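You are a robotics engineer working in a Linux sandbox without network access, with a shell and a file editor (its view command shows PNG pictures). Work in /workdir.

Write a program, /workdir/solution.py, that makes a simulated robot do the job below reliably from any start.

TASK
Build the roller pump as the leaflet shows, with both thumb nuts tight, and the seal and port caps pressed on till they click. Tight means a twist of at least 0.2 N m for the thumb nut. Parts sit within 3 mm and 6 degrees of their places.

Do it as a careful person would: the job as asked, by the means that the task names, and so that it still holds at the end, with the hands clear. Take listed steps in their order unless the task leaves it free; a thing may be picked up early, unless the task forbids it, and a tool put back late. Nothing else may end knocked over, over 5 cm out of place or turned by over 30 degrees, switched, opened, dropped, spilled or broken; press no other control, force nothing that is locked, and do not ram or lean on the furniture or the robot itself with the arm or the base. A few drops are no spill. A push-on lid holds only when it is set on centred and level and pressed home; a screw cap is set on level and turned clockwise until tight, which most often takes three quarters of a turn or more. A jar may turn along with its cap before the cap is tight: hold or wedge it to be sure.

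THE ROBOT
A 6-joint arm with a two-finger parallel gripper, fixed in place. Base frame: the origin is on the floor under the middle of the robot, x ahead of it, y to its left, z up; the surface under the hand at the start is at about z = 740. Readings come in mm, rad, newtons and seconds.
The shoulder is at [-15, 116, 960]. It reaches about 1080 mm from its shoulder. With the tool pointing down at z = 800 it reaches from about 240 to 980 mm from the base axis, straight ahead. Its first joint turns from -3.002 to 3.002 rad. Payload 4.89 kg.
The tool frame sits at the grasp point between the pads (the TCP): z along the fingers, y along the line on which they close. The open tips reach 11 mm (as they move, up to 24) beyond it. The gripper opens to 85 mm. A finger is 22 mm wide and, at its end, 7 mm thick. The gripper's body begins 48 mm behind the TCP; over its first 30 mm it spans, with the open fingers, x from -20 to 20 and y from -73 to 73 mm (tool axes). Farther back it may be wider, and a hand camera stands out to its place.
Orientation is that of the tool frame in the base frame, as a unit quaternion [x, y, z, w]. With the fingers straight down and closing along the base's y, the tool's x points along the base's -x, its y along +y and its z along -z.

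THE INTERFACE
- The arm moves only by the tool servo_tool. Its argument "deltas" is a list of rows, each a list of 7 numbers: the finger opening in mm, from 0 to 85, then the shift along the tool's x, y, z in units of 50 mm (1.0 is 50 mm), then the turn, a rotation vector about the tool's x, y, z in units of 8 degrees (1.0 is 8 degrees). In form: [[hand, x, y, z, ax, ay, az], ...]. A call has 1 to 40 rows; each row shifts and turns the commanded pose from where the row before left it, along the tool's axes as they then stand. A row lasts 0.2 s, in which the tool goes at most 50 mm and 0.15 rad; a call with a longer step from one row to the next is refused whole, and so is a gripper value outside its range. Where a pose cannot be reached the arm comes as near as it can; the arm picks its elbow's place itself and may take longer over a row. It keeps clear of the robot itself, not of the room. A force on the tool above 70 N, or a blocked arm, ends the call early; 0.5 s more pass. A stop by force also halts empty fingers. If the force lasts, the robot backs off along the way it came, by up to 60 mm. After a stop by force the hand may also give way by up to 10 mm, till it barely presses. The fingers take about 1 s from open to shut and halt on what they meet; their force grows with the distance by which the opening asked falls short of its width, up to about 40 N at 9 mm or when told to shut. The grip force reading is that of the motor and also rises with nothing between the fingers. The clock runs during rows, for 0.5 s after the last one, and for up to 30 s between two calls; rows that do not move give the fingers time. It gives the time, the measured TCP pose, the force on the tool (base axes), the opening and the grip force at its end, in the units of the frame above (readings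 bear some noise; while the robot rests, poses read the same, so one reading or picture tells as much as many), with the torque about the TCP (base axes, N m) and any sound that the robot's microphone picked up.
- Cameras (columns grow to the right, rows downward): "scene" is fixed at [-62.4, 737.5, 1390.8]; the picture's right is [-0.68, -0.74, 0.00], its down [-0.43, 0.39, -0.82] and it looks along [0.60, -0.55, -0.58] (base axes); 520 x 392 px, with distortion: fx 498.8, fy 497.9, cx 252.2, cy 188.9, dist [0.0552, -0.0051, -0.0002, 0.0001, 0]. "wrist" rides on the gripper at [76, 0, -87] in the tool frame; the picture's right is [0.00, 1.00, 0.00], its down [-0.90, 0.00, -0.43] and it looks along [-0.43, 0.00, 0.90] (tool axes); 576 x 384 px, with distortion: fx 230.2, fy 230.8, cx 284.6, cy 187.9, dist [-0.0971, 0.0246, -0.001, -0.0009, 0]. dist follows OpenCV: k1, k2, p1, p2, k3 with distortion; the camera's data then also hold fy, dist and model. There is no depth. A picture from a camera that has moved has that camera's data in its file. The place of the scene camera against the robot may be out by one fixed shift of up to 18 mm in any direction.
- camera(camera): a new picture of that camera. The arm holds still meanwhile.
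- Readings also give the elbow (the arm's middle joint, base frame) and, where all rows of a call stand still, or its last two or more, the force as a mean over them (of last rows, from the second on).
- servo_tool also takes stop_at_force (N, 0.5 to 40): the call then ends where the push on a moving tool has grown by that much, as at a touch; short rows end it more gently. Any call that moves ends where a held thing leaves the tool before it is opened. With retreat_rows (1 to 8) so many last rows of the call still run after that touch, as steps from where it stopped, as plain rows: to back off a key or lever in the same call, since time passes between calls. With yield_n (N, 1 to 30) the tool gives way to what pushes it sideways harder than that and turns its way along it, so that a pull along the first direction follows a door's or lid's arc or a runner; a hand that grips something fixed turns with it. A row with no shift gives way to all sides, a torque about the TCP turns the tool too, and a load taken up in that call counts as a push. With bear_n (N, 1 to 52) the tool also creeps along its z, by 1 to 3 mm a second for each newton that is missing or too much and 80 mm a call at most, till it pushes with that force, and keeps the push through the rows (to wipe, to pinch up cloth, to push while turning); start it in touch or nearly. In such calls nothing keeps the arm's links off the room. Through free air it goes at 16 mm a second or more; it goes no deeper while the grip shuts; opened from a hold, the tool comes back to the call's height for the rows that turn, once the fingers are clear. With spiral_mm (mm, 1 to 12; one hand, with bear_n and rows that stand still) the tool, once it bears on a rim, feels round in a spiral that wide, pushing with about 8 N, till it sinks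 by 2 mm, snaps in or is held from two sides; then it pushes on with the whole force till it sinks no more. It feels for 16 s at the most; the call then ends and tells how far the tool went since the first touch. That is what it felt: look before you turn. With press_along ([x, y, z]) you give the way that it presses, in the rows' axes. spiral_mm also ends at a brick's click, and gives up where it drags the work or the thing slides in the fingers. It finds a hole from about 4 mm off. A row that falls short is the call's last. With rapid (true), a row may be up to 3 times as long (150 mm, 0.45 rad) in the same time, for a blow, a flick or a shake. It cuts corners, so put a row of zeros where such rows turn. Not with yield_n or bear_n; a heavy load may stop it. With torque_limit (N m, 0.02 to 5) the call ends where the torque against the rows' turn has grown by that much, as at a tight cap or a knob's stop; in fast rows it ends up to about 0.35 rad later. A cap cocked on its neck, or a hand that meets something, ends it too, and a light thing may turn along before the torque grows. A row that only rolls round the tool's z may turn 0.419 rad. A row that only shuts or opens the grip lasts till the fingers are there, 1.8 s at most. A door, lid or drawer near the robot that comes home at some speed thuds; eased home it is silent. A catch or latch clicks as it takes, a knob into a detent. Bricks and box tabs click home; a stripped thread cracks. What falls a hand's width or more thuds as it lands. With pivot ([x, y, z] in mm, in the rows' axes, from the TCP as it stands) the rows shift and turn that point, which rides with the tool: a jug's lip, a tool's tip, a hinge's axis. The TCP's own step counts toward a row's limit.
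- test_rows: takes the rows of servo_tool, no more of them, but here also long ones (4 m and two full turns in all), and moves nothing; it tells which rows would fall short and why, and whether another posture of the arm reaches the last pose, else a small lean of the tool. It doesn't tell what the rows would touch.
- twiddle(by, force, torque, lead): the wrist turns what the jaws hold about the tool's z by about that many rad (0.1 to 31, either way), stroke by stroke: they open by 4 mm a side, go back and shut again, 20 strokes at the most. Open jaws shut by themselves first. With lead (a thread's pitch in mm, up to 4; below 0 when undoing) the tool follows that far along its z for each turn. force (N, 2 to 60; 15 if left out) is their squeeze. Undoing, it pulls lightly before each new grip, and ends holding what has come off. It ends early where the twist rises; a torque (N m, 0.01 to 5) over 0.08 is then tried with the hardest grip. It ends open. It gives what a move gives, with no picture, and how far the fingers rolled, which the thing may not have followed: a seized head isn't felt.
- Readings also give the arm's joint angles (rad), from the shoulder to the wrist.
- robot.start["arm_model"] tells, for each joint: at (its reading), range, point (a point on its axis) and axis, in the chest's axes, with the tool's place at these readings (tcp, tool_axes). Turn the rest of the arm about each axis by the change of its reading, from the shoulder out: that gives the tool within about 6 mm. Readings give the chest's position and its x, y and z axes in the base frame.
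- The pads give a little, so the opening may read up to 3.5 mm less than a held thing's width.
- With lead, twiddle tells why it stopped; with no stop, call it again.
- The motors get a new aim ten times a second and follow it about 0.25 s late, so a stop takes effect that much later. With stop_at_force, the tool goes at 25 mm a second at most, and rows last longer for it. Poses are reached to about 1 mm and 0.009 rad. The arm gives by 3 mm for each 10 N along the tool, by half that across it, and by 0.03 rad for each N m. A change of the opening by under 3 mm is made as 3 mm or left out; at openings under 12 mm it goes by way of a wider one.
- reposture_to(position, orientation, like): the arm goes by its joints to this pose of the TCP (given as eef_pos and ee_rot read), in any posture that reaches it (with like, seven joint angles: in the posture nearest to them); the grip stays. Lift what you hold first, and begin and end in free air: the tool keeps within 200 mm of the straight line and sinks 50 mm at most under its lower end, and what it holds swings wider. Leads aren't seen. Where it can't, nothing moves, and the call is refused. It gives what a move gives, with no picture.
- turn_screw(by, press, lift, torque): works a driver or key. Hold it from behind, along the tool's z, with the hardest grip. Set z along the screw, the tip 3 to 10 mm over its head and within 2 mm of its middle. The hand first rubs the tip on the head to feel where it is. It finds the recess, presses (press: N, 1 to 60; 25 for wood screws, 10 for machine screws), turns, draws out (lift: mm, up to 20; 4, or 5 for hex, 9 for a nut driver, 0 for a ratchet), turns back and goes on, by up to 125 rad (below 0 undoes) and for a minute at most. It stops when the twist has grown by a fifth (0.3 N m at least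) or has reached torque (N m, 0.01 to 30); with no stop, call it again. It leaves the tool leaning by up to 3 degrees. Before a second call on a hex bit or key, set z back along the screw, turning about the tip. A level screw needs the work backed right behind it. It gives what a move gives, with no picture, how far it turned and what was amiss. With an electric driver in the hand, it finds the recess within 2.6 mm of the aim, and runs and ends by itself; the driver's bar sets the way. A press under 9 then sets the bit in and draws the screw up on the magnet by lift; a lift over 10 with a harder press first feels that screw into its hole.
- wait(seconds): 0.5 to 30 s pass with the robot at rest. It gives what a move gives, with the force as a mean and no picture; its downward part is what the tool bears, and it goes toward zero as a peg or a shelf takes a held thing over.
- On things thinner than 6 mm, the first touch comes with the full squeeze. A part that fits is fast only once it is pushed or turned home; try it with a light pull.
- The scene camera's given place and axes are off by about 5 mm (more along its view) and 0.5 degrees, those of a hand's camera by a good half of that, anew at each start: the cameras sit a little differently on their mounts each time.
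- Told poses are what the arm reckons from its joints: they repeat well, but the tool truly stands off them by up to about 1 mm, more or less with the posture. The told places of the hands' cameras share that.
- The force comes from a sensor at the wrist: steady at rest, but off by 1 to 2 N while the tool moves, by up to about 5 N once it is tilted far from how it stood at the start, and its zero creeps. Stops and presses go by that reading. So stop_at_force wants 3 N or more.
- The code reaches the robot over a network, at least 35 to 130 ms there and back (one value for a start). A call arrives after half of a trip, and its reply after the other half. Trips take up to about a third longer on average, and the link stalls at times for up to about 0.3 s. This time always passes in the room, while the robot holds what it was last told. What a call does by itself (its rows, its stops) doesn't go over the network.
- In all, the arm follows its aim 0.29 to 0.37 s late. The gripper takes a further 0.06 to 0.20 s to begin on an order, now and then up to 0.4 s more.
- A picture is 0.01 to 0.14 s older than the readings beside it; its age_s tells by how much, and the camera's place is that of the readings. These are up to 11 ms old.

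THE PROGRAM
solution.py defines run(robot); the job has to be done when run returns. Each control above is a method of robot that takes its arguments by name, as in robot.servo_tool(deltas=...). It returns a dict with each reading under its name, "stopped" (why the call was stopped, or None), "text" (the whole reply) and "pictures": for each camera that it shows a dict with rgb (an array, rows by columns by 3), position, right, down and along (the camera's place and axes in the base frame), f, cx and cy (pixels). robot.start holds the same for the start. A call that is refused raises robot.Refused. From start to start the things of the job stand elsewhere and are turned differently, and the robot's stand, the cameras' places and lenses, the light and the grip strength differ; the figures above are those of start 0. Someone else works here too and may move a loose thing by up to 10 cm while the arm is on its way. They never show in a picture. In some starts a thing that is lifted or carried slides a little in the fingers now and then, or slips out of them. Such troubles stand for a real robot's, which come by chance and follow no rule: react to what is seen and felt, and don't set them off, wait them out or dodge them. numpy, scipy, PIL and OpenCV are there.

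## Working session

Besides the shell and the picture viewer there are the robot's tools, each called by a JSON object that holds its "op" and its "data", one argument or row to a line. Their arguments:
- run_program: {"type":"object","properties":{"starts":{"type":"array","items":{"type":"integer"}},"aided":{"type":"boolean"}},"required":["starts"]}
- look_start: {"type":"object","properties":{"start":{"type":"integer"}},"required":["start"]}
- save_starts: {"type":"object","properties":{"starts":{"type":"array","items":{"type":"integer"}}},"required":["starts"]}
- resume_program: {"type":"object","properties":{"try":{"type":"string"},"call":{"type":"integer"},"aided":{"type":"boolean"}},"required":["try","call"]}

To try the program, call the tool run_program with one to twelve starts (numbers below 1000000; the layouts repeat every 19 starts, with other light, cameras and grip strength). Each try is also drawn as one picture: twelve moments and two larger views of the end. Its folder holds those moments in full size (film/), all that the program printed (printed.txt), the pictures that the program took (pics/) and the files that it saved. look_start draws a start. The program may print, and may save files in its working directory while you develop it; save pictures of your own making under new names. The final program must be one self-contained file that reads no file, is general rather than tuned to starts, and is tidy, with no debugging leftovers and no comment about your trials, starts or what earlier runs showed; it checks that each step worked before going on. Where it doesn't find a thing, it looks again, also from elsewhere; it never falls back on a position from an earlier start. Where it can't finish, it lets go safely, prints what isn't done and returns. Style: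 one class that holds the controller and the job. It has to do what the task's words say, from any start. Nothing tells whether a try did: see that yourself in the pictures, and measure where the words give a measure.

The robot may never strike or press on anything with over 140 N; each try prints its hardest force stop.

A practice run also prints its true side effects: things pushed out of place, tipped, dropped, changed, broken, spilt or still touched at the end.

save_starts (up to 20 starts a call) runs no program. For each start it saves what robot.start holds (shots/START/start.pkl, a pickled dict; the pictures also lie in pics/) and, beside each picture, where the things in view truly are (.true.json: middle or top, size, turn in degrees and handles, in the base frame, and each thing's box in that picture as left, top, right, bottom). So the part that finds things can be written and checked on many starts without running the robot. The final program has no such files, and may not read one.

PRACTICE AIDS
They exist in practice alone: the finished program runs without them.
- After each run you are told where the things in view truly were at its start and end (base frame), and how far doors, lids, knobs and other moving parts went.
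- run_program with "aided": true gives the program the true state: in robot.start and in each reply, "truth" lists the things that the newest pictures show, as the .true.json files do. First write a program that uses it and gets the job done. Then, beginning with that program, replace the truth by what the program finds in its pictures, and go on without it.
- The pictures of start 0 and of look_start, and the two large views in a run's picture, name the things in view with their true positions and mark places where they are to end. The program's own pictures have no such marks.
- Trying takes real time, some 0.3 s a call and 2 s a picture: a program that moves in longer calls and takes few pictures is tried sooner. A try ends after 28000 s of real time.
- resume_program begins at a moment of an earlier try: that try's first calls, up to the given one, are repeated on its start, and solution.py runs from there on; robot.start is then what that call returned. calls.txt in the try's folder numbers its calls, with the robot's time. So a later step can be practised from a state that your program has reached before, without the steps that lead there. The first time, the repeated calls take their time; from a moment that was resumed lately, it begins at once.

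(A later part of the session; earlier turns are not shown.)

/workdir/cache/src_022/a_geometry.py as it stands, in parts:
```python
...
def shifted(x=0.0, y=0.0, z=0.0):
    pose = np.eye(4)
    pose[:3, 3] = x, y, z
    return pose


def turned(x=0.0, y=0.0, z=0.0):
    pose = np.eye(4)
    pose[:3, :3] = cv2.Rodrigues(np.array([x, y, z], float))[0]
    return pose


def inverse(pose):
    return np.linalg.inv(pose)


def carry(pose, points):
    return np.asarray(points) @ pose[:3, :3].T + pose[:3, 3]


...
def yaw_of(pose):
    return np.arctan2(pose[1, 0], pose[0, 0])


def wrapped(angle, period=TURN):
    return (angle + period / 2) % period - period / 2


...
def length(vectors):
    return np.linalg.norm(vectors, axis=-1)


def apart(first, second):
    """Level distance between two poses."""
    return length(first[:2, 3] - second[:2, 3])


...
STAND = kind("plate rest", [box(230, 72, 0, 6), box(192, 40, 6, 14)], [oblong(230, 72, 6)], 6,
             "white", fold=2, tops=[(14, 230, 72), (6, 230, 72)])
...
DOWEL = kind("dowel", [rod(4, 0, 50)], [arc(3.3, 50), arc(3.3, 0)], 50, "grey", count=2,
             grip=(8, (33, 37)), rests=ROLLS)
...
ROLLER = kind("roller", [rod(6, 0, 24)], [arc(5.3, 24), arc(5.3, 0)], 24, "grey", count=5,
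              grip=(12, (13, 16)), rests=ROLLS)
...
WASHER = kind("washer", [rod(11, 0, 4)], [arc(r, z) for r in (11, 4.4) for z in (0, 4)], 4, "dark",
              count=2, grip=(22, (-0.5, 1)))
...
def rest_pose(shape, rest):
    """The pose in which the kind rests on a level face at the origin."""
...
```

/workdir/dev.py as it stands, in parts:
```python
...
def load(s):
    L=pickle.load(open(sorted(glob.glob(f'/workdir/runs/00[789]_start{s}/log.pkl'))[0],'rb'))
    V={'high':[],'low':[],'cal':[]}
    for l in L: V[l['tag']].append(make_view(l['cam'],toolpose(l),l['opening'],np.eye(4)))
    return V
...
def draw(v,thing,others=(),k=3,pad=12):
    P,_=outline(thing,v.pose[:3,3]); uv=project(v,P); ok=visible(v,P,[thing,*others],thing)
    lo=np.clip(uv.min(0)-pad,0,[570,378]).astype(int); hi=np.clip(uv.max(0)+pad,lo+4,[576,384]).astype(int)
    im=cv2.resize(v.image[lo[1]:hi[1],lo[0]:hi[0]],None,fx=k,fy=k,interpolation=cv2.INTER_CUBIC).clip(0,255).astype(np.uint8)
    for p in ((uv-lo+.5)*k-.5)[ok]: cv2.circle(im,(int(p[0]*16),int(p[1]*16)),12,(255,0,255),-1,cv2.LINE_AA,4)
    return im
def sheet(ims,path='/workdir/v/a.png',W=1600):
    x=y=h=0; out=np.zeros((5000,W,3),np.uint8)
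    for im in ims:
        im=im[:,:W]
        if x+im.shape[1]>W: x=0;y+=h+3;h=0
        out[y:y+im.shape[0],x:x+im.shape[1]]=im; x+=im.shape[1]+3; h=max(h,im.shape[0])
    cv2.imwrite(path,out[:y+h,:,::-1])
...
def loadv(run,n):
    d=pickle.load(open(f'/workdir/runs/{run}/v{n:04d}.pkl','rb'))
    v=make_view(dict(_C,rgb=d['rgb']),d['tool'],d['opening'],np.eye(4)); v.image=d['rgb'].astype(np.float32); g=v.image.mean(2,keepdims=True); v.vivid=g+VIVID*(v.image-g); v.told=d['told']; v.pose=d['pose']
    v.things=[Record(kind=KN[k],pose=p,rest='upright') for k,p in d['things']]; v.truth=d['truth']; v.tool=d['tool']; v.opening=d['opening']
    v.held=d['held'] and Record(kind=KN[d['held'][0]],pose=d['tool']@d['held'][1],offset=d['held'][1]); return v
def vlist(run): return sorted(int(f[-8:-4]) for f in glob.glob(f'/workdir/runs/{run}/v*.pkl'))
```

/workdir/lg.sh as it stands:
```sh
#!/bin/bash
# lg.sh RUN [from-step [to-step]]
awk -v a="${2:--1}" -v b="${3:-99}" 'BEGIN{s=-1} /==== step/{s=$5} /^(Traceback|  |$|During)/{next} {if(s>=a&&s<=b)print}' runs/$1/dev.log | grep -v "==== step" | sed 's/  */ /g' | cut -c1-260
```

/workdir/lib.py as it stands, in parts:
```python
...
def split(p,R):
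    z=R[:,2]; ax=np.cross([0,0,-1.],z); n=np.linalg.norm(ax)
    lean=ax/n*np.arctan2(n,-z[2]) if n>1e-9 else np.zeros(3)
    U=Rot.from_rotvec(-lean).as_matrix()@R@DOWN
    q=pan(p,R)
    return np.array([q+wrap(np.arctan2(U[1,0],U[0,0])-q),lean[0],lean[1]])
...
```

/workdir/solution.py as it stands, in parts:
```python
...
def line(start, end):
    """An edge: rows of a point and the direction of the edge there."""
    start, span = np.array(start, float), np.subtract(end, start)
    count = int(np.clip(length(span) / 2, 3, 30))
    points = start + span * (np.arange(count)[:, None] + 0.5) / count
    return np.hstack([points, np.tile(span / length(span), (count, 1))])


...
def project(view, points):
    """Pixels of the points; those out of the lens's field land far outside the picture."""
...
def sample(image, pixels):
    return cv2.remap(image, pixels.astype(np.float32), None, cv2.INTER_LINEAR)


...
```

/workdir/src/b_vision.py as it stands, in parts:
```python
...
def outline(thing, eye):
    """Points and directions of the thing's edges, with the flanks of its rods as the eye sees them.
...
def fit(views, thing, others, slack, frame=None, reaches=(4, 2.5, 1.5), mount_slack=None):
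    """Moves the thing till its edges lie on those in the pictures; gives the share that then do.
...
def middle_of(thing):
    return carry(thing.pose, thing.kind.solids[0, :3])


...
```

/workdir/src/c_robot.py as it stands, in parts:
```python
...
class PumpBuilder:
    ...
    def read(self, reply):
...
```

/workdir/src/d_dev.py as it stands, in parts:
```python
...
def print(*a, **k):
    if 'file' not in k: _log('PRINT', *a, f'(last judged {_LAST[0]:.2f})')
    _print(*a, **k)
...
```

```bash
cd /workdir; cp -r src cache/src_022; ./lg.sh 022_start0 7 | head -120
```

```text
[264 496s] plan_grip roller [538. 249. 752.] 0.87 lean 0 roll -0.03 span 431 open +16 tool in thing [ 4.8 1.3 37.4]
[275 515s] pick share 0.69 w 11.6 offset [ 4.7 0. 37.2]
[277 520s] check_held d [-0.1 0.1 0.4] rot [-0. 0.4 0. ] share 0.66 slid 0.2 truth d [ 0.6 -0.4 0.1] tilt 1
[283 528s] insert foot 54.2 (release 54) off [0.2 0.6] F [1.2, 0.1, 0.5]
[288 540s] look_into_ring 1 rotor -0.4
[288 540s] pocket_is_full True
[288 540s] plan_grip roller [440. 492. 752.] 0.85 lean 0 roll -0.02 span 506 open +16 tool in thing [-3.8 -3.3 37.4]
[295 555s] pick share 0.67 w 12.0 offset [-4.7 -0. 37.8]
[297 560s] check_held d [-0.3 0.1 0.1] rot [ 0. 0.9 -0. ] share 0.63 slid 1.1 truth d [ 0. -0.1 0.2] tilt 1
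[303 568s] insert foot 54.3 (release 54) off [ 0. -0.2] F [1.7, -0.1, 0.0]
[308 576s] look_into_ring 1 rotor -0.2
[308 576s] pocket_is_full True
[308 576s] plan_grip roller [701. 292. 760.] 0.71 lean 9 roll -2.92 span 641 open +16 tool in thing [11.1 -0. 36. ]
[315 596s] pick share 0.86 w 12.0 offset [-5.4 0. 37. ]
[319 609s] set_down roller [751. 280. 752.] 0.86
[319 609s] plan_grip roller [751. 280. 752.] 0.86 lean 0 roll -0.58 span 641 open +16 tool in thing [-4.8 1.3 37.4]
[330 626s] pick share 0.71 w 12.0 offset [ 5.1 -0. 37.5]
[332 630s] check_held d [ 0.2 0.1 -0.1] rot [0. 0.9 0. ] share 0.77 slid 0.5 truth d [ 0.7 0.1 -0. ] tilt 1
[334 634s] insert foot 53.8 (release 54) off [-0.1 0.1] F [1.1, -0.3, 1.5]
[339 647s] look_into_ring 1 rotor -2.6
[339 647s] pocket_is_full True
[339 647s] plan_grip roller [622. 442. 752.] 0.69 lean 0 roll 0.54 span 611 open +16 tool in thing [ 7.5 -0.5 37.4]
[346 662s] pick share 0.54 w 12.0 offset [ 7.6 0. 37.7]
[348 669s] check_held d [-0.3 0.1 -1.1] rot [-0. 0.1 0. ] share 0.72 slid 1.8 truth d [-1. 0.5 -0. ] tilt 0
[353 676s] insert foot 53.8 (release 54) off [ 0. -0.1] F [1.7, 0.2, 1.8]
[358 688s] look_into_ring 1 rotor -1.7
[358 688s] pocket_is_full True
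[360 690s] look_into_ring 1 rotor -3.9
[371 709s] look_into_ring 1 rotor 2.2
[371 709s] plan_grip cover [727. 13. 746.] 0.94 lean 0 roll -1.00 span 555 open +16 tool in thing [ 0. -0. 23.2]
[382 727s] pick share 0.89 w 54.8 offset [-0.3 -0. 23.2]
[384 733s] check_held d [-0.6 0.1 0.8] rot [ 0.2 -1.1 -0.3] share 0.79 slid 0.9 truth d [-0.6 -0.8 -0.8] tilt 0
[386 740s] insert foot 66.3 (release 66) off [ 0.5 -0.1] F [0.2, -0.8, -0.8]
[391 752s] feel_top 78.0 for 78.3
[392 754s] plan_grip washer [512. -55. 756.] 0.84 lean 0 roll 1.10 span 341 open +16 tool in thing [-0. -0. 25.3]
[401 770s] PRINT the fingers missed the washer; trying again (last judged 0.89)
[402 773s] plan_grip washer [ 515. -105. 756.] 0.84 lean 0 roll 0.21 span 352 open +16 tool in thing [ 0. 0. 25.3]
[408 784s] pick share 0.78 w 22.0 offset [-0. 0. 25.1]
[410 789s] check_held d [-0.8 0.2 1.6] rot [-0. -0.6 -0. ] share 0.73 slid 0.7 truth d [0.7 0.4 0.1] tilt 0
[412 794s] insert foot 78.0 (release 78) off [-0.3 -0.1] F [0.2, -0.7, 1.5]
[421 808s] feel_top 82.2 for 82.0
[439 836s] look_closer washer [755. 102. 742.] 0.13
[439 836s] survey 6 spots, 5 loose: 
[481 893s] survey 21 spots, 6 loose: 
[481 893s] plan_grip washer [517. -55. 756.] 0.86 lean 0 roll -2.04 span 345 open +16 tool in thing [ 0. -0. 25.3]
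[493 918s] PRINT the fingers missed the washer; trying again (last judged 0.81)
[507 938s] survey 6 spots, 6 loose: 
[507 938s] plan_grip washer [514. -55. 756.] 0.91 lean 0 roll 1.10 span 343 open +16 tool in thing [-0. 0. 25.3]
[515 955s] reply servo_tool [] ['stopped in row 1: the held thing left the tool; the commanded pose is now the measured one'] w 0.0 F [1.3, -0.5, 1.4]
[518 960s] PRINT the fingers missed the washer; trying again (last judged 0.90)
[532 980s] survey 6 spots, 6 loose: 
[532 980s] plan_grip washer [500. -56. 756.] 0.86 lean 0 roll 0.82 span 329 open +16 tool in thing [-0. -0. 25.3]
[538 993s] reply servo_tool [] ['stopped in row 1: the held thing left the tool; the commanded pose is now the measured one'] w 0.0 F [1.2, -0.5, 2.2]
[541 998s] PRINT the fingers missed the washer; trying again (last judged 0.91)
[555 1018s] survey 6 spots, 6 loose: 
[555 1018s] plan_grip washer [466. -63. 742.] 0.71 lean 0 roll -0.55 span 288 open +16 tool in thing [-4. -0.2 25.3]
[566 1036s] pick share 0.69 w 21.6 offset [-5.1 0. 24.9]
[568 1043s] check_held d [ 0.2 0.1 -1.6] rot [ 0. -3.4 -0. ] share 0.51 slid 1.6 truth d [ 1.4 -0.1 -3.1] tilt 16
[570 1047s] insert foot 77.7 (release 78) off [ 1.1 -0.1] F [1.3, -1.7, 6.0]
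[575 1058s] feel_top 82.3 for 82.0
[576 1060s] plan_grip thumb nut [ 612. -103. 750.] 0.92 lean 0 roll 0.04 span 448 open +16 tool in thing [ 0. -0. 30.2]
[583 1074s] pick share 0.87 w 26.8 offset [-0.5 -0. 30.2]
[585 1079s] check_held d [-0.1 0. 0.1] rot [ 0. 2.4 -0. ] share 0.69 slid 1.3 truth d [-0. 0.3 0.3] tilt 0
[591 1087s] insert foot 89.6 (release 86) off [-0.3 -0.4] F [1.3, -0.4, 2.3]
[592 1154s] reply twiddle ['by', 'lead', 'torque'] ['fingers rolled: 18.326', 'strokes: 7', [660.3, 205.8, 856.6]] w 40.8 F [1.1, -0.2, 1.0]
[593 1220s] reply twiddle ['by', 'lead', 'torque'] ['fingers rolled: 15.708', 'strokes: 6', [660.4, 205.6, 853.7]] w 40.8 F [1.5, 0.0, 1.4]
[594 1274s] reply twiddle ['by', 'lead', 'torque'] ['fingers rolled: 3.927', 'strokes: 6', [660.3, 206.7, 852.6]] w 40.8 F [0.4, -0.1, 0.1]
[598 1284s] feel_top 96.9 for 97.0
[599 1286s] plan_grip thumb nut [431. -62. 750.] 0.92 lean 0 roll -0.06 span 257 open +16 tool in thing [ 0. -0. 30.2]
[610 1304s] pick share 0.91 w 26.8 offset [-0.1 0. 30.1]
[612 1311s] check_held d [-0.5 0. 0.3] rot [ 0. 2.5 -0. ] share 0.74 slid 1.8 truth d [ 0.3 -0.1 -0.5] tilt 0
[614 1314s] insert foot 89.6 (release 86) off [-0.6 -0.4] F [1.1, -0.2, 1.8]
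[615 1380s] reply twiddle ['by', 'lead', 'torque'] ['fingers rolled: 18.326', 'strokes: 7', [660.4, 294.0, 856.6]] w 40.8 F [0.7, 0.1, 0.7]
[616 1445s] reply twiddle ['by', 'lead', 'torque'] ['fingers rolled: 15.708', 'strokes: 6', [660.0, 293.8, 854.0]] w 40.8 F [0.4, 0.4, 1.3]
[617 1491s] reply twiddle ['by', 'lead', 'torque'] ['fingers rolled: 3.683', 'strokes: 5', [660.3, 294.2, 854.1]] w 40.8 F [1.3, 0.3, 0.4]
[621 1500s] feel_top 97.0 for 97.0
[622 1501s] plan_grip seal [ 698. -190. 746.] 0.94 lean 0 roll 0.03 span 554 open +16 tool in thing [ 0. -0. 29.2]
[633 1520s] pick share 0.94 w 25.6 offset [ 0.2 0. 28.4]
[635 1526s] check_held d [-0.3 0.2 -0.1] rot [-0. -2.3 -0. ] share 0.79 slid 0.6
[641 1535s] insert foot 79.3 (release 79) off [-0.2 -0.1] F [1.7, 0.6, 1.1]
[646 1547s] feel_top 92.5 for 92.3
[650 1552s] reply servo_tool [] ['heard: snap'] w 15.6 F [-1.3, -0.8, 24.7]
[651 1553s] push click True at 91.4 for 89.6 peak 25 side 2
[652 1555s] plan_grip port cap [794. -75. 749.] 0.93 lean 0 roll -0.02 span 628 open +16 tool in thing [ 0. 0. 32.4]
[660 1569s] pick share 0.90 w 20.0 offset [ 0.2 -0. 32.8]
[662 1575s] check_held d [-1.7 0.2 1.8] rot [-0. 3.2 -0. ] share 0.87 slid 2.7 ADOPTED
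[664 1579s] insert foot 45.4 (release 46) off [0.5 1.5] F [1.7, 3.2, 2.6]
[673 1597s] feel_top 64.6 for 63.4
[676 1600s] reply servo_tool [] ['heard: snap'] w 0.0 F [-1.6, 1.6, 19.1]
[677 1602s] push click True at 63.1 for 61.2 peak 19 side 2
[678 1604s] plan_grip port cap [753. 188. 749.] 0.87 lean 0 roll -0.18 span 607 open +16 tool in thing [ 0. 0. 32.4]
[689 1622s] pick share 0.94 w 20.0 offset [-1. 0. 32.5]
[691 1627s] check_held d [-1.7 0.2 1.3] rot [-0. -2.2 -0. ] share 0.78 slid 1.2 truth d [-0. 0.7 0.1] tilt 0
[697 1636s] insert foot 46.6 (release 46) off [-0. -0.1] F [0.8, -0.3, 1.9]
[704 1651s] feel_top 65.0 for 64.6
[708 1655s] reply servo_tool [] ['heard: snap'] w 0.0 F [-0.8, -1.6, 22.2]
[709 1657s] push click True at 63.2 for 61.2 peak 22 side 2
[710 1659s] PRINT The pump is built. (last judged 0.94)
[712 1664s] END
```

View /workdir/runs/022_start0/film.png

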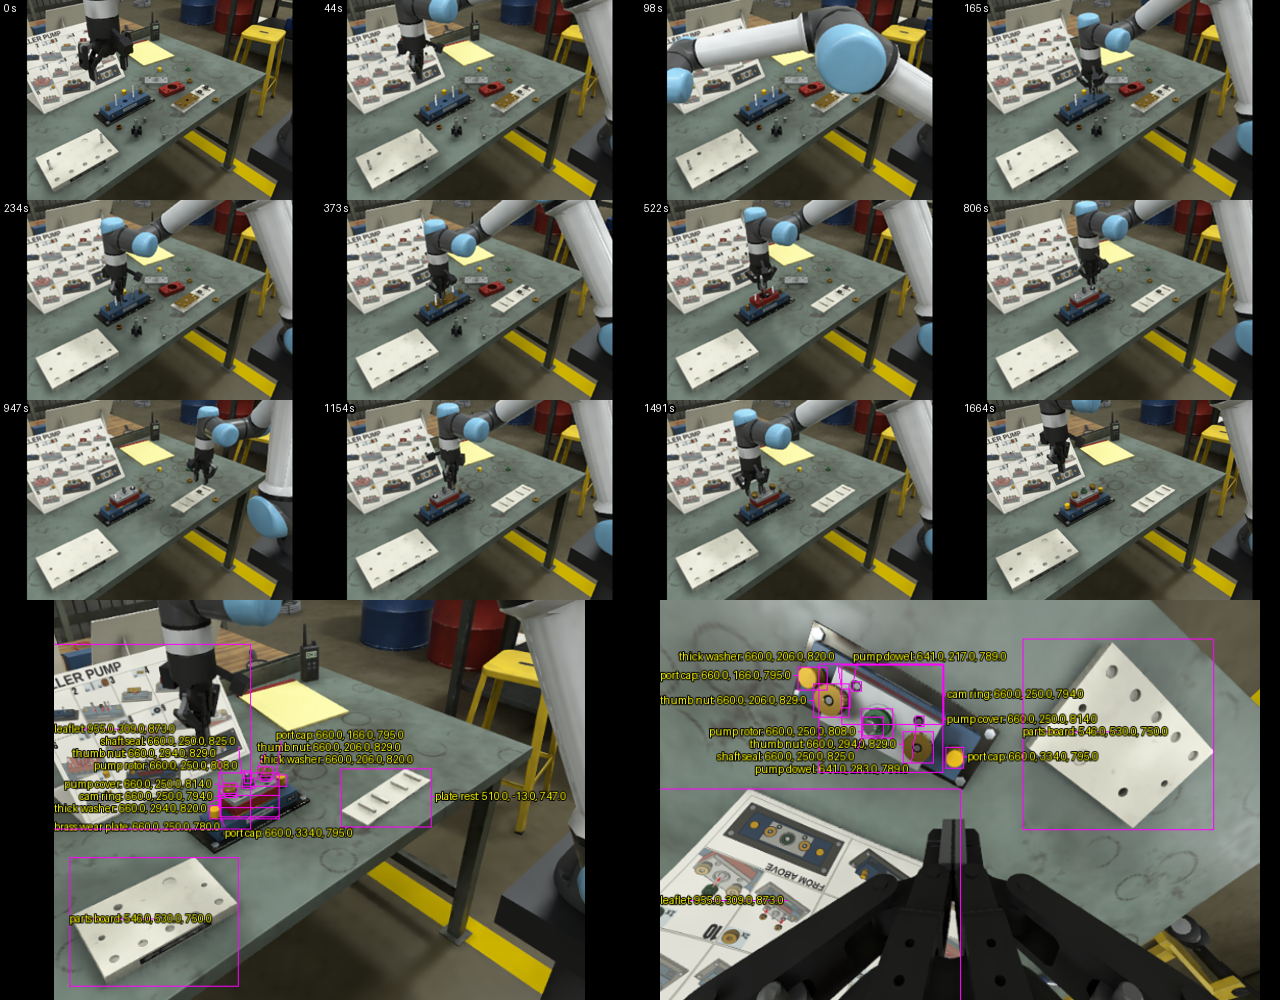

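```bash
cd /workdir && ./lg.sh 022_start2 -1 | head -60; echo; ./lg.sh 022_start13 6 | grep -v "look_into_ring\|check_held\|insert foot\|twiddle\|pocket_is_full True" | head -70
```

```text
[32 62s] feel_top 38.5 for 38.0
[33 64s] calibrate body [709.92 200.43 739.4 ] -89.97 mount [1.82 0.41 3.29] [-5.15 1.87 1.15] colour [155.02 153.79 130.9 ]
[33 64s] get_bearings pump body [710. 200. 762.] 0.85 | parts board [606. 459. 749.] 0.99 | plate rest [550. -60. 742.] 0.98
[75 125s] survey 21 spots, 19 loose: roller lying [777. 134. 745.] 0.66
[75 125s] plan_grip dowel [598. 371. 772.] 0.80 lean 0 roll -0.05 span 546 open +16 tool in thing [ 0. 0. 57.4]
[86 166s] pick share 0.67 w 8.0 offset [-0.1 -0. 58.2]
[87 170s] reply servo_tool [] ['stopped in row 14: the held thing left the tool; the commanded pose is now the measured one'] w 0.0 F [-0.2, 0.8, 0.3]
[87 170s] PRINT the dowel slipped out of the fingers; trying again (last judged 0.67)
[88 171s] plan_grip dowel [610. 547. 772.] 0.79 lean 0 roll 0.16 span 670 open +16 tool in thing [-0. 0. 57.4]
[95 185s] pick share 0.82 w 8.0 offset [-0.1 0. 58.1]
[97 191s] check_held d [ 0.4 -0. 0.4] rot [-0. 0.4 -0. ] share 0.55 slid 0.7 truth d [-0.2 -0.1 -0.7] tilt 0
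[100 196s] insert foot 32.6 (release 30) off [ 0.7 -0.3] F [0.7, 0.7, -3.6]
[107 208s] push click False at 58.8 for 59.3 peak 13 side 1
[112 220s] feel_top 75.4 for 75.1
[116 225s] push click False at 73.7 for 74.3 peak 17 side 1
[133 257s] look_closer dowel lying [621. 236. 743.] 0.65
[133 257s] survey 6 spots, 18 loose: dowel lying [621. 236. 743.] 0.65 | roller lying [778. 134. 745.] 0.69
[133 257s] plan_grip dowel lying [621. 236. 743.] 0.65 NONE
[133 257s] PRINT no room to take the dowel; trying again (last judged 0.01)
[146 286s] survey 6 spots, 18 loose: dowel lying [621. 236. 743.] 0.64 | roller lying [521. 45. 759.] 0.65
[146 286s] plan_grip dowel lying [621. 236. 743.] 0.64 NONE
[146 286s] PRINT no room to take the dowel; trying again (last judged 0.09)
[163 331s] look_closer roller lying [778. 134. 745.] 0.58
[167 341s] look_closer roller lying [521. 46. 751.] 0.41
[171 350s] look_closer roller [667. 98. 759.] 0.08
[175 360s] look_closer roller lying [760. 135. 753.] 0.19
[175 360s] survey 6 spots, 18 loose: dowel lying [621. 236. 743.] 0.65 | roller lying [778. 134. 745.] 0.58
[175 360s] plan_grip dowel lying [621. 236. 743.] 0.65 NONE
[175 360s] PRINT no room to take the dowel; trying again (last judged 0.19)
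[192 401s] look_closer roller lying [778. 134. 745.] 0.58
[196 410s] look_closer roller [635. 490. 771.] 0.00
[200 420s] look_closer roller lying [658. 47. 745.] 0.22
[204 429s] look_closer roller lying [769. 150. 745.] 0.24
[204 429s] survey 6 spots, 18 loose: dowel lying [621. 236. 743.] 0.63 | roller lying [778. 134. 745.] 0.58
[204 429s] plan_grip dowel lying [621. 236. 743.] 0.63 NONE
[204 429s] PRINT no room to take the dowel; trying again (last judged 0.24)
[221 467s] look_closer roller lying [522. 45. 751.] 0.26
[225 477s] look_closer roller lying [540. 49. 751.] 0.46
[229 486s] look_closer roller lying [778. 132. 745.] 0.33
[233 496s] look_closer roller lying [567. 47. 751.] 0.33
[233 496s] survey 6 spots, 18 loose: dowel lying [621. 236. 743.] 0.65 | roller lying [540. 49. 751.] 0.46
[233 496s] plan_grip dowel lying [621. 236. 743.] 0.65 NONE
[233 496s] PRINT no room to take the dowel; trying again (last judged 0.33)
[250 536s] look_closer roller lying [778. 134. 745.] 0.65
[250 536s] survey 6 spots, 18 loose: dowel lying [621. 236. 743.] 0.69 | roller lying [778. 134. 745.] 0.65
[250 536s] plan_grip dowel lying [621. 236. 743.] 0.69 NONE
[250 536s] PRINT no room to take the dowel; trying again (last judged 0.65)
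[267 572s] look_closer dowel lying [621. 236. 743.] 0.65
[271 587s] look_closer roller lying [778. 134. 745.] 0.57
[275 596s] look_closer roller lying [537. 379. 765.] 0.27
[279 606s] look_closer roller lying [540. 416. 765.] 0.24
[283 616s] look_closer roller lying [520. 51. 759.] 0.26
[283 616s] survey 6 spots, 18 loose: dowel lying [621. 236. 743.] 0.65 | roller lying [778. 134. 745.] 0.57
[283 616s] plan_grip dowel lying [621. 236. 743.] 0.65 NONE
[283 616s] PRINT no room to take the dowel; trying again (last judged 0.26)
[300 655s] look_closer roller lying [520. 46. 759.] 0.28
[304 665s] look_closer roller lying [540. 49. 751.] 0.43
[308 674s] look_closer roller lying [778. 134. 745.] 0.53
[312 684s] look_closer roller lying [576. 44. 763.] 0.31
[312 684s] survey 6 spots, 18 loose: dowel lying [621. 236. 743.] 0.66 | roller lying [778. 134. 745.] 0.53

[288 549s] plan_grip roller [902. 494. 751.] 0.71 lean 17 roll -0.14 span 796 open +16 tool in thing [-2.1 -1.2 37.8]
[295 562s] pick share 0.53 w 12.0 offset [ 9. -0. 37.7]
[299 574s] set_down roller [680. 490. 751.] 0.53
[299 574s] plan_grip roller [755. 167. 751.] 0.69 lean 0 roll -0.21 span 610 open +16 tool in thing [ 4.8 1.3 37.4]
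[306 588s] pick share 0.55 w 12.0 offset [ 4.4 0. 37.8]
[318 615s] plan_grip roller [740. 31. 751.] 0.68 lean 0 roll 0.01 span 575 open +16 tool in thing [ 4.9 -0.8 37.4]
[325 630s] pick share 0.64 w 11.6 offset [ 5.5 0. 37.3]
[338 656s] plan_grip roller [923. 208. 751.] 0.60 lean 0 roll -0.18 span 785 open +16 tool in thing [ 4.8 1.3 37.4]
[345 673s] pick share 0.51 w 12.0 offset [ 4.7 0. 37.1]
[355 699s] plan_grip roller [680. 490. 751.] 0.53 lean 0 roll -0.03 span 686 open +16 tool in thing [ 4.7 1.7 37.4]
[364 715s] pick share 0.56 w 12.0 offset [ 4.9 -0. 37.6]
[374 739s] plan_grip roller lying [1070. -123. 757.] 0.50 NONE
[374 739s] PRINT no room to take the roller; trying again (last judged 0.56)
[381 751s] look_closer roller lying [1094. -165. 757.] 0.46
[385 762s] look_closer roller lying [1025. 12. 745.] 0.21
[389 771s] look_closer roller lying [886. 13. 783.] 0.25
[393 779s] look_closer roller lying [887. 59. 812.] 0.00
[393 779s] survey 6 spots, 9 loose: roller lying [1094. -165. 757.] 0.46
[393 779s] plan_grip roller lying [1094. -165. 757.] 0.46 NONE
[393 779s] PRINT no room to take the roller; trying again (last judged 0.00)
[404 801s] look_closer roller lying [1027. 14. 745.] 0.16
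[408 808s] look_closer roller lying [1077. -119. 757.] 0.31
[412 813s] look_closer roller [1056. -128. 763.] 0.15
[412 813s] look_closer roller lying [1097. -165. 757.] 0.29
[412 813s] survey 6 spots, 8 loose: 
[456 893s] look_closer roller [694. 401. 751.] 0.51
[460 904s] look_closer roller lying [ 595. -522. 745.] 0.03
[464 914s] look_closer roller [859. 85. 818.] 0.35
[468 923s] look_closer roller lying [ 612. -551. 745.] 0.28
[468 923s] survey 21 spots, 9 loose: roller [694. 401. 751.] 0.51
[468 923s] plan_grip roller [694. 401. 751.] 0.51 lean 0 roll -0.14 span 645 open +16 tool in thing [ 4.3 2.5 37.4]
[475 940s] pick share 0.51 w 11.6 offset [ 5.1 0. 37.4]
[489 968s] plan_grip cover [1078. -123. 745.] 0.89 NONE
[493 983s] shove cover [1078. -123. 745.] 0.89
[505 999s] survey 6 spots, 8 loose: 
[505 999s] plan_grip cover [ 972. -101. 745.] 0.82 lean 17 roll 1.32 span 799 open +16 tool in thing [ 1.2 -0. 26.8]
[512 1015s] pick share 0.89 w 54.7 offset [ 6.5 0. 26.3]
[516 1027s] set_down cover [710. 70. 745.] 0.89
[516 1027s] plan_grip cover [710. 70. 745.] 0.89 lean 0 roll 0.25 span 542 open +16 tool in thing [-0. 0. 23.2]
[523 1040s] pick share 0.80 w 55.3 offset [ 0.2 0. 22.7]
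[536 1070s] feel_top 78.2 for 78.0
[537 1072s] plan_grip washer [ 716. -183. 755.] 0.87 lean 0 roll 0.74 span 571 open +16 tool in thing [-0. -0. 25.3]
[544 1086s] pick share 0.69 w 22.0 offset [-0.1 -0. 25.4]
[557 1112s] feel_top 82.3 for 82.1
[558 1113s] plan_grip washer [ 734. -230. 755.] 0.75 lean 0 roll -0.09 span 602 open +16 tool in thing [ 0. -0. 25.3]
[566 1128s] pick share 0.70 w 22.0 offset [ 0.7 0. 25.2]
[579 1155s] feel_top 82.4 for 82.3
[580 1157s] plan_grip thumb nut [ 918. -155. 749.] 0.81 lean 0 roll -0.07 span 763 open +16 tool in thing [ 0. -0. 30.2]
[587 1170s] pick share 0.58 w 26.8 offset [-0.6 -0. 29.9]
[598 1374s] feel_top 96.7 for 97.0
[599 1376s] plan_grip thumb nut [ 848. -348. 749.] 0.81 lean 0 roll -0.05 span 752 open +16 tool in thing [ 0. -0. 30.2]
[602 1382s] PRINT the thumb nut isn't where it was; trying again (last judged 0.00)
[616 1405s] survey 6 spots, 4 loose: 
[616 1405s] plan_grip thumb nut [ 850. -414. 749.] 0.72 lean 0 roll -0.11 span 783 open +16 tool in thing [ 0. 0. 30.2]
[627 1423s] pick share 0.65 w 26.8 offset [ 0.8 -0. 30. ]
[641 1636s] feel_top 97.0 for 97.0
[642 1638s] plan_grip seal [ 728. -303. 746.] 0.92 lean 0 roll 0.08 span 623 open +16 tool in thing [ 0. 0. 29.2]
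[653 1657s] pick share 0.89 w 25.6 offset [ 0.4 -0. 29.2]
[668 1686s] feel_top 92.8 for 92.3
[672 1691s] reply servo_tool [] ['heard: snap'] w 15.6 F [-1.5, 0.3, 20.3]
[673 1693s] push click True at 91.5 for 89.6 peak 20 side 2
[674 1694s] plan_grip port cap [ 844. -140. 748.] 0.79 lean 0 roll 0.18 span 687 open +16 tool in thing [ 0. 0. 32.4]
[681 1707s] pick share 0.83 w 19.9 offset [-0.3 0. 33. ]
[691 1730s] feel_top 64.8 for 64.7
[696 1736s] reply servo_tool [] ['heard: snap'] w 0.0 F [-1.1, 1.0, 24.0]
[697 1738s] push click True at 63.4 for 61.2 peak 24 side 1
[698 1740s] plan_grip port cap [1021. -270. 748.] 0.75 lean 29 roll -0.15 span 777 open +16 tool in thing [-7.1 1.9 31.8]
[706 1755s] pick share 0.75 w 19.6 offset [ 8.8 0. 30.9]
[710 1767s] set_down port cap [ 830. -200. 748.] 0.75
[710 1767s] plan_grip port cap [ 830. -200. 748.] 0.75 lean 0 roll 0.00 span 687 open +16 tool in thing [ 0. 0. 32.4]
```

```bash
cd /workdir && cat > t10.py <<'E'
from dev import *
import re
for run in sorted(glob.glob('runs/022_*')):
    run=run[5:]; L=open(f'runs/{run}/dev.log').read().split('\n'); vs=vlist(run)
    for i,l in enumerate(L):
        if 'plan_grip washer' in l:
            n=int(l[1:].split()[0]); m=min(k for k in vs if k>n); v=loadv(run,m)
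            stand=[t for t in v.things if t.kind is STAND]
            w=min([t for t in v.things if t.kind is WASHER],key=lambda t:apart(t.pose,v.tool))
            res=[x for x in L[i+1:i+4] if 'pick share' in x or 'PRINT' in x][0]
            if stand: print(run,m,'yaw vs stand %.0f'%np.degrees(wrapped(yaw_of(v.tool)-yaw_of(stand[0].pose),np.pi)),carry(inverse(stand[0].pose),w.pose[:3,3]),res[:70])
            else: print(run,m,'no stand',res[:70])
E
python3 t10.py
```

```text
022_start0 395 yaw vs stand -0 [-41.99  -0.16  14.  ] [401 770s] PRINT the fingers missed the washer; trying again (last jud
022_start0 404 yaw vs stand 45 [-92.3   -0.03  14.  ] [408 784s] pick share 0.78 w 22.0 offset [-0.   0.  25.1]
022_start0 484 yaw vs stand -0 [-42.1   -4.74  14.  ] [493 918s] PRINT the fingers missed the washer; trying again (last jud
022_start0 510 yaw vs stand 0 [-42.51  -1.8   14.  ] [518 960s] PRINT the fingers missed the washer; trying again (last jud
022_start0 535 yaw vs stand 15 [-42.6   11.67  14.  ] [541 998s] PRINT the fingers missed the washer; trying again (last jud
022_start0 558 yaw vs stand -90 [-47.25  46.    -0.  ] [566 1036s] pick share 0.69 w 21.6 offset [-5.1  0.  24.9]
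022_start12 460 yaw vs stand 45 [-91.64  -0.16  14.  ] [464 868s] pick share 0.79 w 22.1 offset [-0.2  0.  25.4]
022_start12 481 yaw vs stand 0 [-41.73  -0.03  14.  ] [489 915s] pick share 0.93 w 22.1 offset [ 0.4  0.  25.2]
022_start13 540 yaw vs stand 0 [-41.73   0.03  14.  ] [544 1086s] pick share 0.69 w 22.0 offset [-0.1 -0.  25.4]
022_start13 561 yaw vs stand 45 [-91.9   -0.07  14.  ] [566 1128s] pick share 0.70 w 22.0 offset [ 0.7  0.  25.2]
022_start6 368 yaw vs stand 0 [-42.33   0.01  14.  ] [372 732s] pick share 0.87 w 22.1 offset [ 0.4 -0.  25.3]
022_start6 389 yaw vs stand 45 [-92.18  -0.03  14.  ] [394 775s] PRINT the fingers missed the washer; trying again (last jud
022_start6 411 yaw vs stand -15 [-111.37    9.1     6.  ] [419 815s] pick share 0.78 w 22.1 offset [-0.1 -0.  25.5]
022_start7 404 yaw vs stand -0 [-42.06  -0.13  14.  ] [408 752s] pick share 0.91 w 22.0 offset [ 0.4  0.  25. ]
022_start7 425 yaw vs stand 45 [-92.19  -0.09  14.  ] [433 796s] PRINT the fingers missed the washer; trying again (last jud
022_start7 454 yaw vs stand -15 [-104.57    9.35   14.  ] [459 837s] PRINT the fingers missed the washer; trying again (last jud
022_start7 480 yaw vs stand 0 [-111.89   -5.55    6.  ] [484 882s] pick share 0.80 w 22.0 offset [ 0.6  0.  25.4]
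```

```bash
cd /workdir && for r in runs/022_*; do echo $r $(ls -l --time-style=+%H:%M $r | awk '{print $6}' | sort | sed -n '2p;$p') $(ls $r | wc -l); done; ls -l --time-style=+%H:%M solution.py; du -sh runs; df -h . | tail -1; ls runs/022_start0 | grep -v "^v0\|^state"; cat > t11.py <<'E'
from dev import *
run='022_start0'
ims=[]
for n in (484,510,535,558):
    v=loadv(run,n); stand=[t for t in v.things if t.kind is STAND][0]
    x,y=np.meshgrid(np.arange(-125,125,.2),np.arange(-45,45,.2))
    im=sample(v.image,project(v,carry(stand.pose,np.stack([x,y,14+0*x],-1)))).clip(0,255).astype(np.uint8)
    for k in range(-120,121,10): cv2.line(im,(int((k+125)*5),0),(int((k+125)*5),12 if k%50 else 30),(255,0,0))
    for k in range(-40,41,10): cv2.line(im,(0,int((k+45)*5)),(12 if k else 30,int((k+45)*5)),(255,0,0))
    ims.append(im)
sheet(ims[1:],W=1260)
E
python3 t11.py
```

```text
runs/022_start0 00:00 19:23 160
runs/022_start12 00:00 19:26 133
runs/022_start13 00:00 19:26 178
runs/022_start2 00:00 18:53 142
runs/022_start6 00:00 19:25 114
runs/022_start7 00:00 19:27 132
-rw-r--r-- 1 agent agent 73530 18:39 solution.py
1.5G	runs
/dev/vda        252G  2.9G   79G   4% /
calls.txt
dev.log
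film
film.png
pics
printed.txt
solution.py
```

View /workdir/v/a.png

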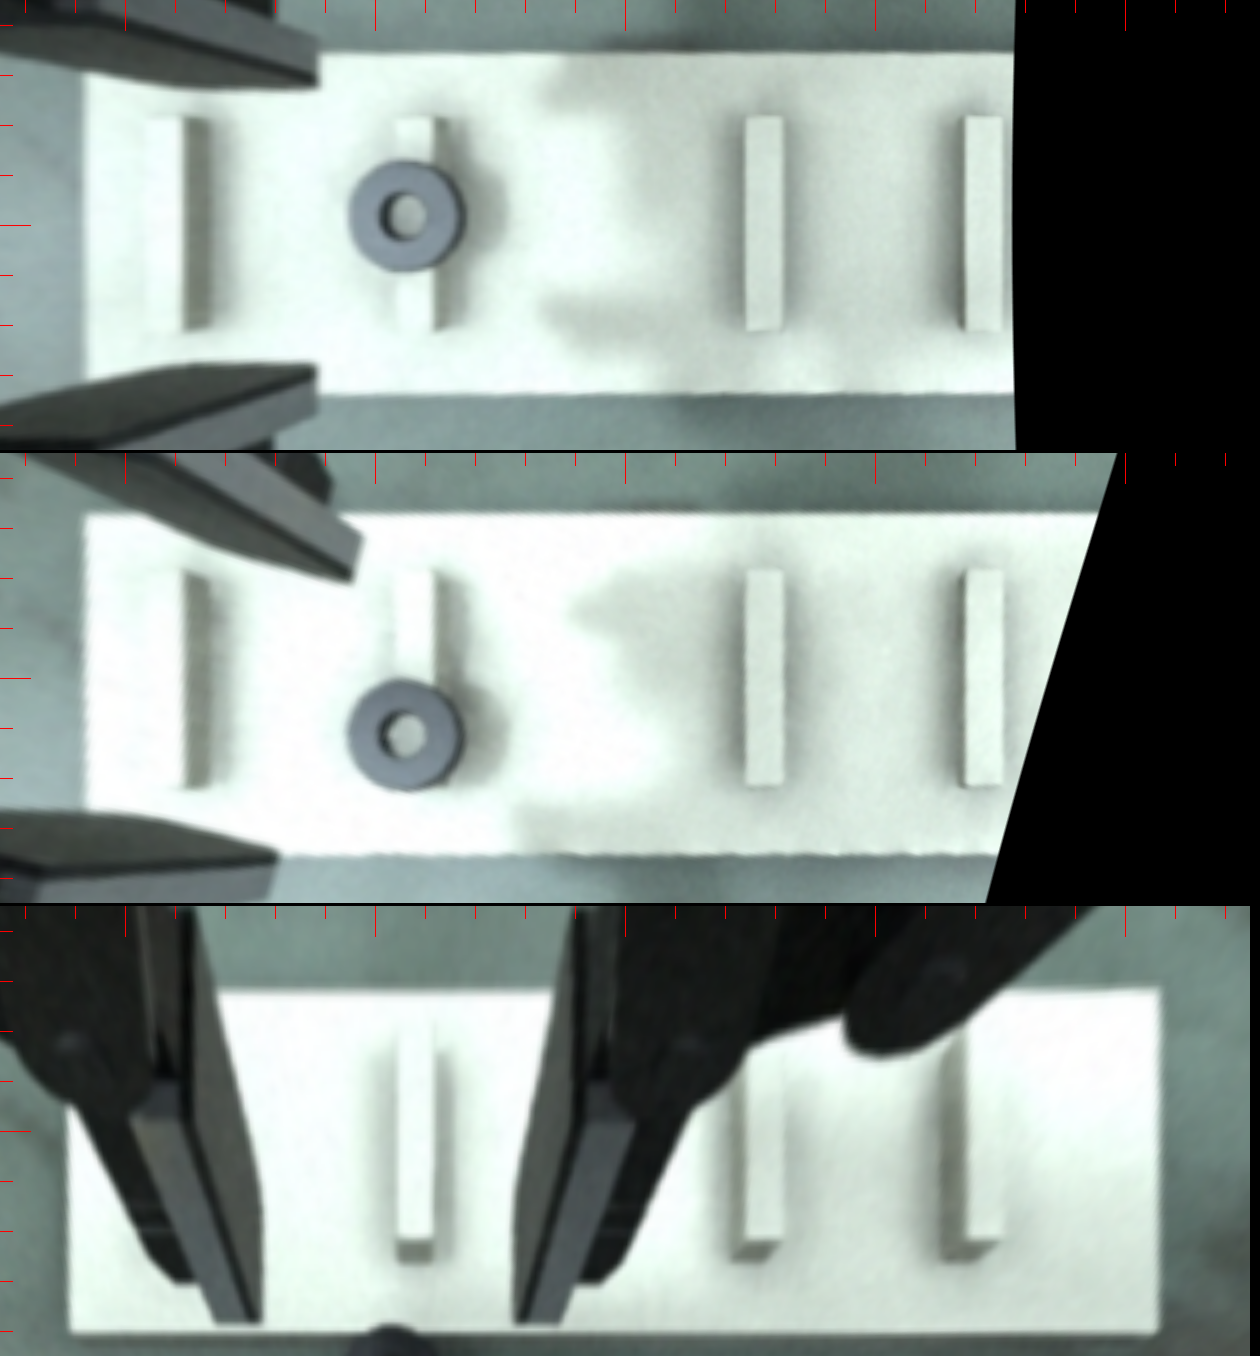

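```bash
cd /workdir; head -c 600 runs/022_start0/calls.txt; echo; sed -n '395,403p;510,519p' runs/022_start0/calls.txt | cut -c1-250; cat > t11.py <<'E'
from dev import *
run='022_start0'
ims=[]
for r,n in (('022_start0',395),('022_start0',510),('022_start0',535),('022_start7',425),('022_start6',389)):
    v=loadv(r,n); w=min([t for t in v.things if t.kind is WASHER],key=lambda t:apart(t.pose,v.tool))
    st=pickle.load(open(f'runs/{r}/state12.pkl','rb'))
    print(r,n,'table',st['table'],'belief',w.pose[:3,3],[(t['centre'],t.get('tilt')) for t in v.truth if 'washer' in t['name']], 'tool',v.tool[:3,3])
    ims.append(draw(v,w,[],k=4,pad=45))
sheet(ims)
E
python3 t11.py
```

```text
1 1.9 s servo_tool
2 2.0 s camera
3 4.7 s servo_tool
4 4.8 s camera
5 7.5 s servo_tool
6 7.6 s camera
7 10.1 s servo_tool
8 10.2 s camera
9 13.5 s servo_tool
10 13.6 s camera
11 16.9 s servo_tool
12 17.0 s camera
13 21.8 s servo_tool
14 21.9 s camera
15 25.4 s servo_tool
16 25.5 s camera
17 29.1 s servo_tool
18 29.1 s camera
19 32.3 s servo_tool
20 32.3 s camera
21 37.7 s servo_tool
22 37.7 s camera
23 40.7 s servo_tool
24 40.7 s camera
25 44.3 s servo_tool
26 44.3 s camera
27 49.1 s servo_tool
28 49.1 s camera
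29 51.7 s servo_tool
30 51.8 s camera
31 56.7 s servo_tool
32 59.5 s servo_tool
33 
395 760.5 s camera
396 762.1 s servo_tool
397 763.2 s servo_tool
398 765.1 s servo_tool
399 766.7 s servo_tool
400 768.6 s servo_tool
401 770.5 s servo_tool
402 773.3 s servo_tool
403 777.1 s servo_tool
510 946.9 s camera
511 948.4 s servo_tool
512 949.5 s servo_tool
513 950.7 s servo_tool
514 952.8 s servo_tool
515 954.7 s servo_tool
516 956.2 s servo_tool
517 958.3 s servo_tool
518 959.8 s servo_tool
519 962.6 s servo_tool
022_start0 395 table 740.0 belief [512.14 -54.91 754.  ] [([512.0, -55.0, 756.0], 0), ([515.0, -105.0, 756.0], 0)] tool [511.  -55.1 823.3]
022_start0 510 table 740.0 belief [513.8  -55.34 754.  ] [([514.0, -55.0, 756.0], 0), ([660.0, 206.0, 820.0], 0)] tool [512.9 -54.6 824.2]
022_start0 535 table 740.0 belief [500.36 -56.17 754.  ] [([500.0, -56.0, 756.0], 0), ([660.0, 206.0, 820.0], 0)] tool [500.  -56.1 824.5]
022_start7 425 table 739.6 belief [ 533.34 -168.52  753.6 ] [([711.0, 106.0, 820.0], 0), ([533.0, -169.0, 756.0], 0)] tool [ 534.2 -169.2  823.1]
022_start6 389 table 739.4 belief [ 488.86 -180.45  753.4 ] [([660.0, 156.0, 820.0], 0), ([489.0, -181.0, 756.0], 0)] tool [ 488.4 -180.4  824.3]
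```

```bash
cd /workdir && cat > t11.py <<'E'
from dev import *
ims=[]
def show(run,ns,kind,rest,mid,yaw=0):
    for n in ns:
        v=loadv(run,n); known=[t for t in v.things if length(middle_of(t)-mid)>4]
        best=None
        for y in (np.linspace(0,np.pi,24,False) if rest=='lying' else [0]):
            p=turned(z=y)@rest_pose(kind,rest); th=Record(kind=kind,pose=p); th.pose=shifted(*(np.array(mid)-middle_of(th)))@p
            s=fit([v],th,known,[2,2,0,0,0,.1],shifted(*mid),(2.5,1.5,1.5))
            if best is None or s>best[0]: best=s,th
        print(run,n,'%.2f'%best[0])
        th=best[1]; a=draw(v,th,known,k=4,pad=16); P,_=outline(th,v.pose[:3,3]); uv=project(v,P)
        lo=np.clip(uv.min(0)-16,0,[570,378]).astype(int); hi=np.clip(uv.max(0)+16,lo+4,[576,384]).astype(int)
        ims.append(np.hstack([a,cv2.resize(v.image[lo[1]:hi[1],lo[0]:hi[0]],None,fx=4,fy=4,interpolation=cv2.INTER_CUBIC).clip(0,255).astype(np.uint8)]))
show('022_start13',(454,456),ROLLER,'upright',[694,401,751.4])
show('022_start13',(379,381),ROLLER,'lying',[1094,-165,757.4])
show('022_start2',(161,163),ROLLER,'lying',[778,134,745.4])
show('022_start2',(223,225),ROLLER,'lying',[540,49,751.4])
show('022_start2',(131,133),DOWEL,'lying',[621,236,743.4])
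sheet(ims)
E
python3 t11.py
```

```text
022_start13 454 0.51
022_start13 456 0.55
022_start13 379 0.28
022_start13 381 0.00
022_start2 161 0.56
022_start2 163 0.59
022_start2 223 0.52
022_start2 225 0.49
022_start2 131 0.68
022_start2 133 0.62
```

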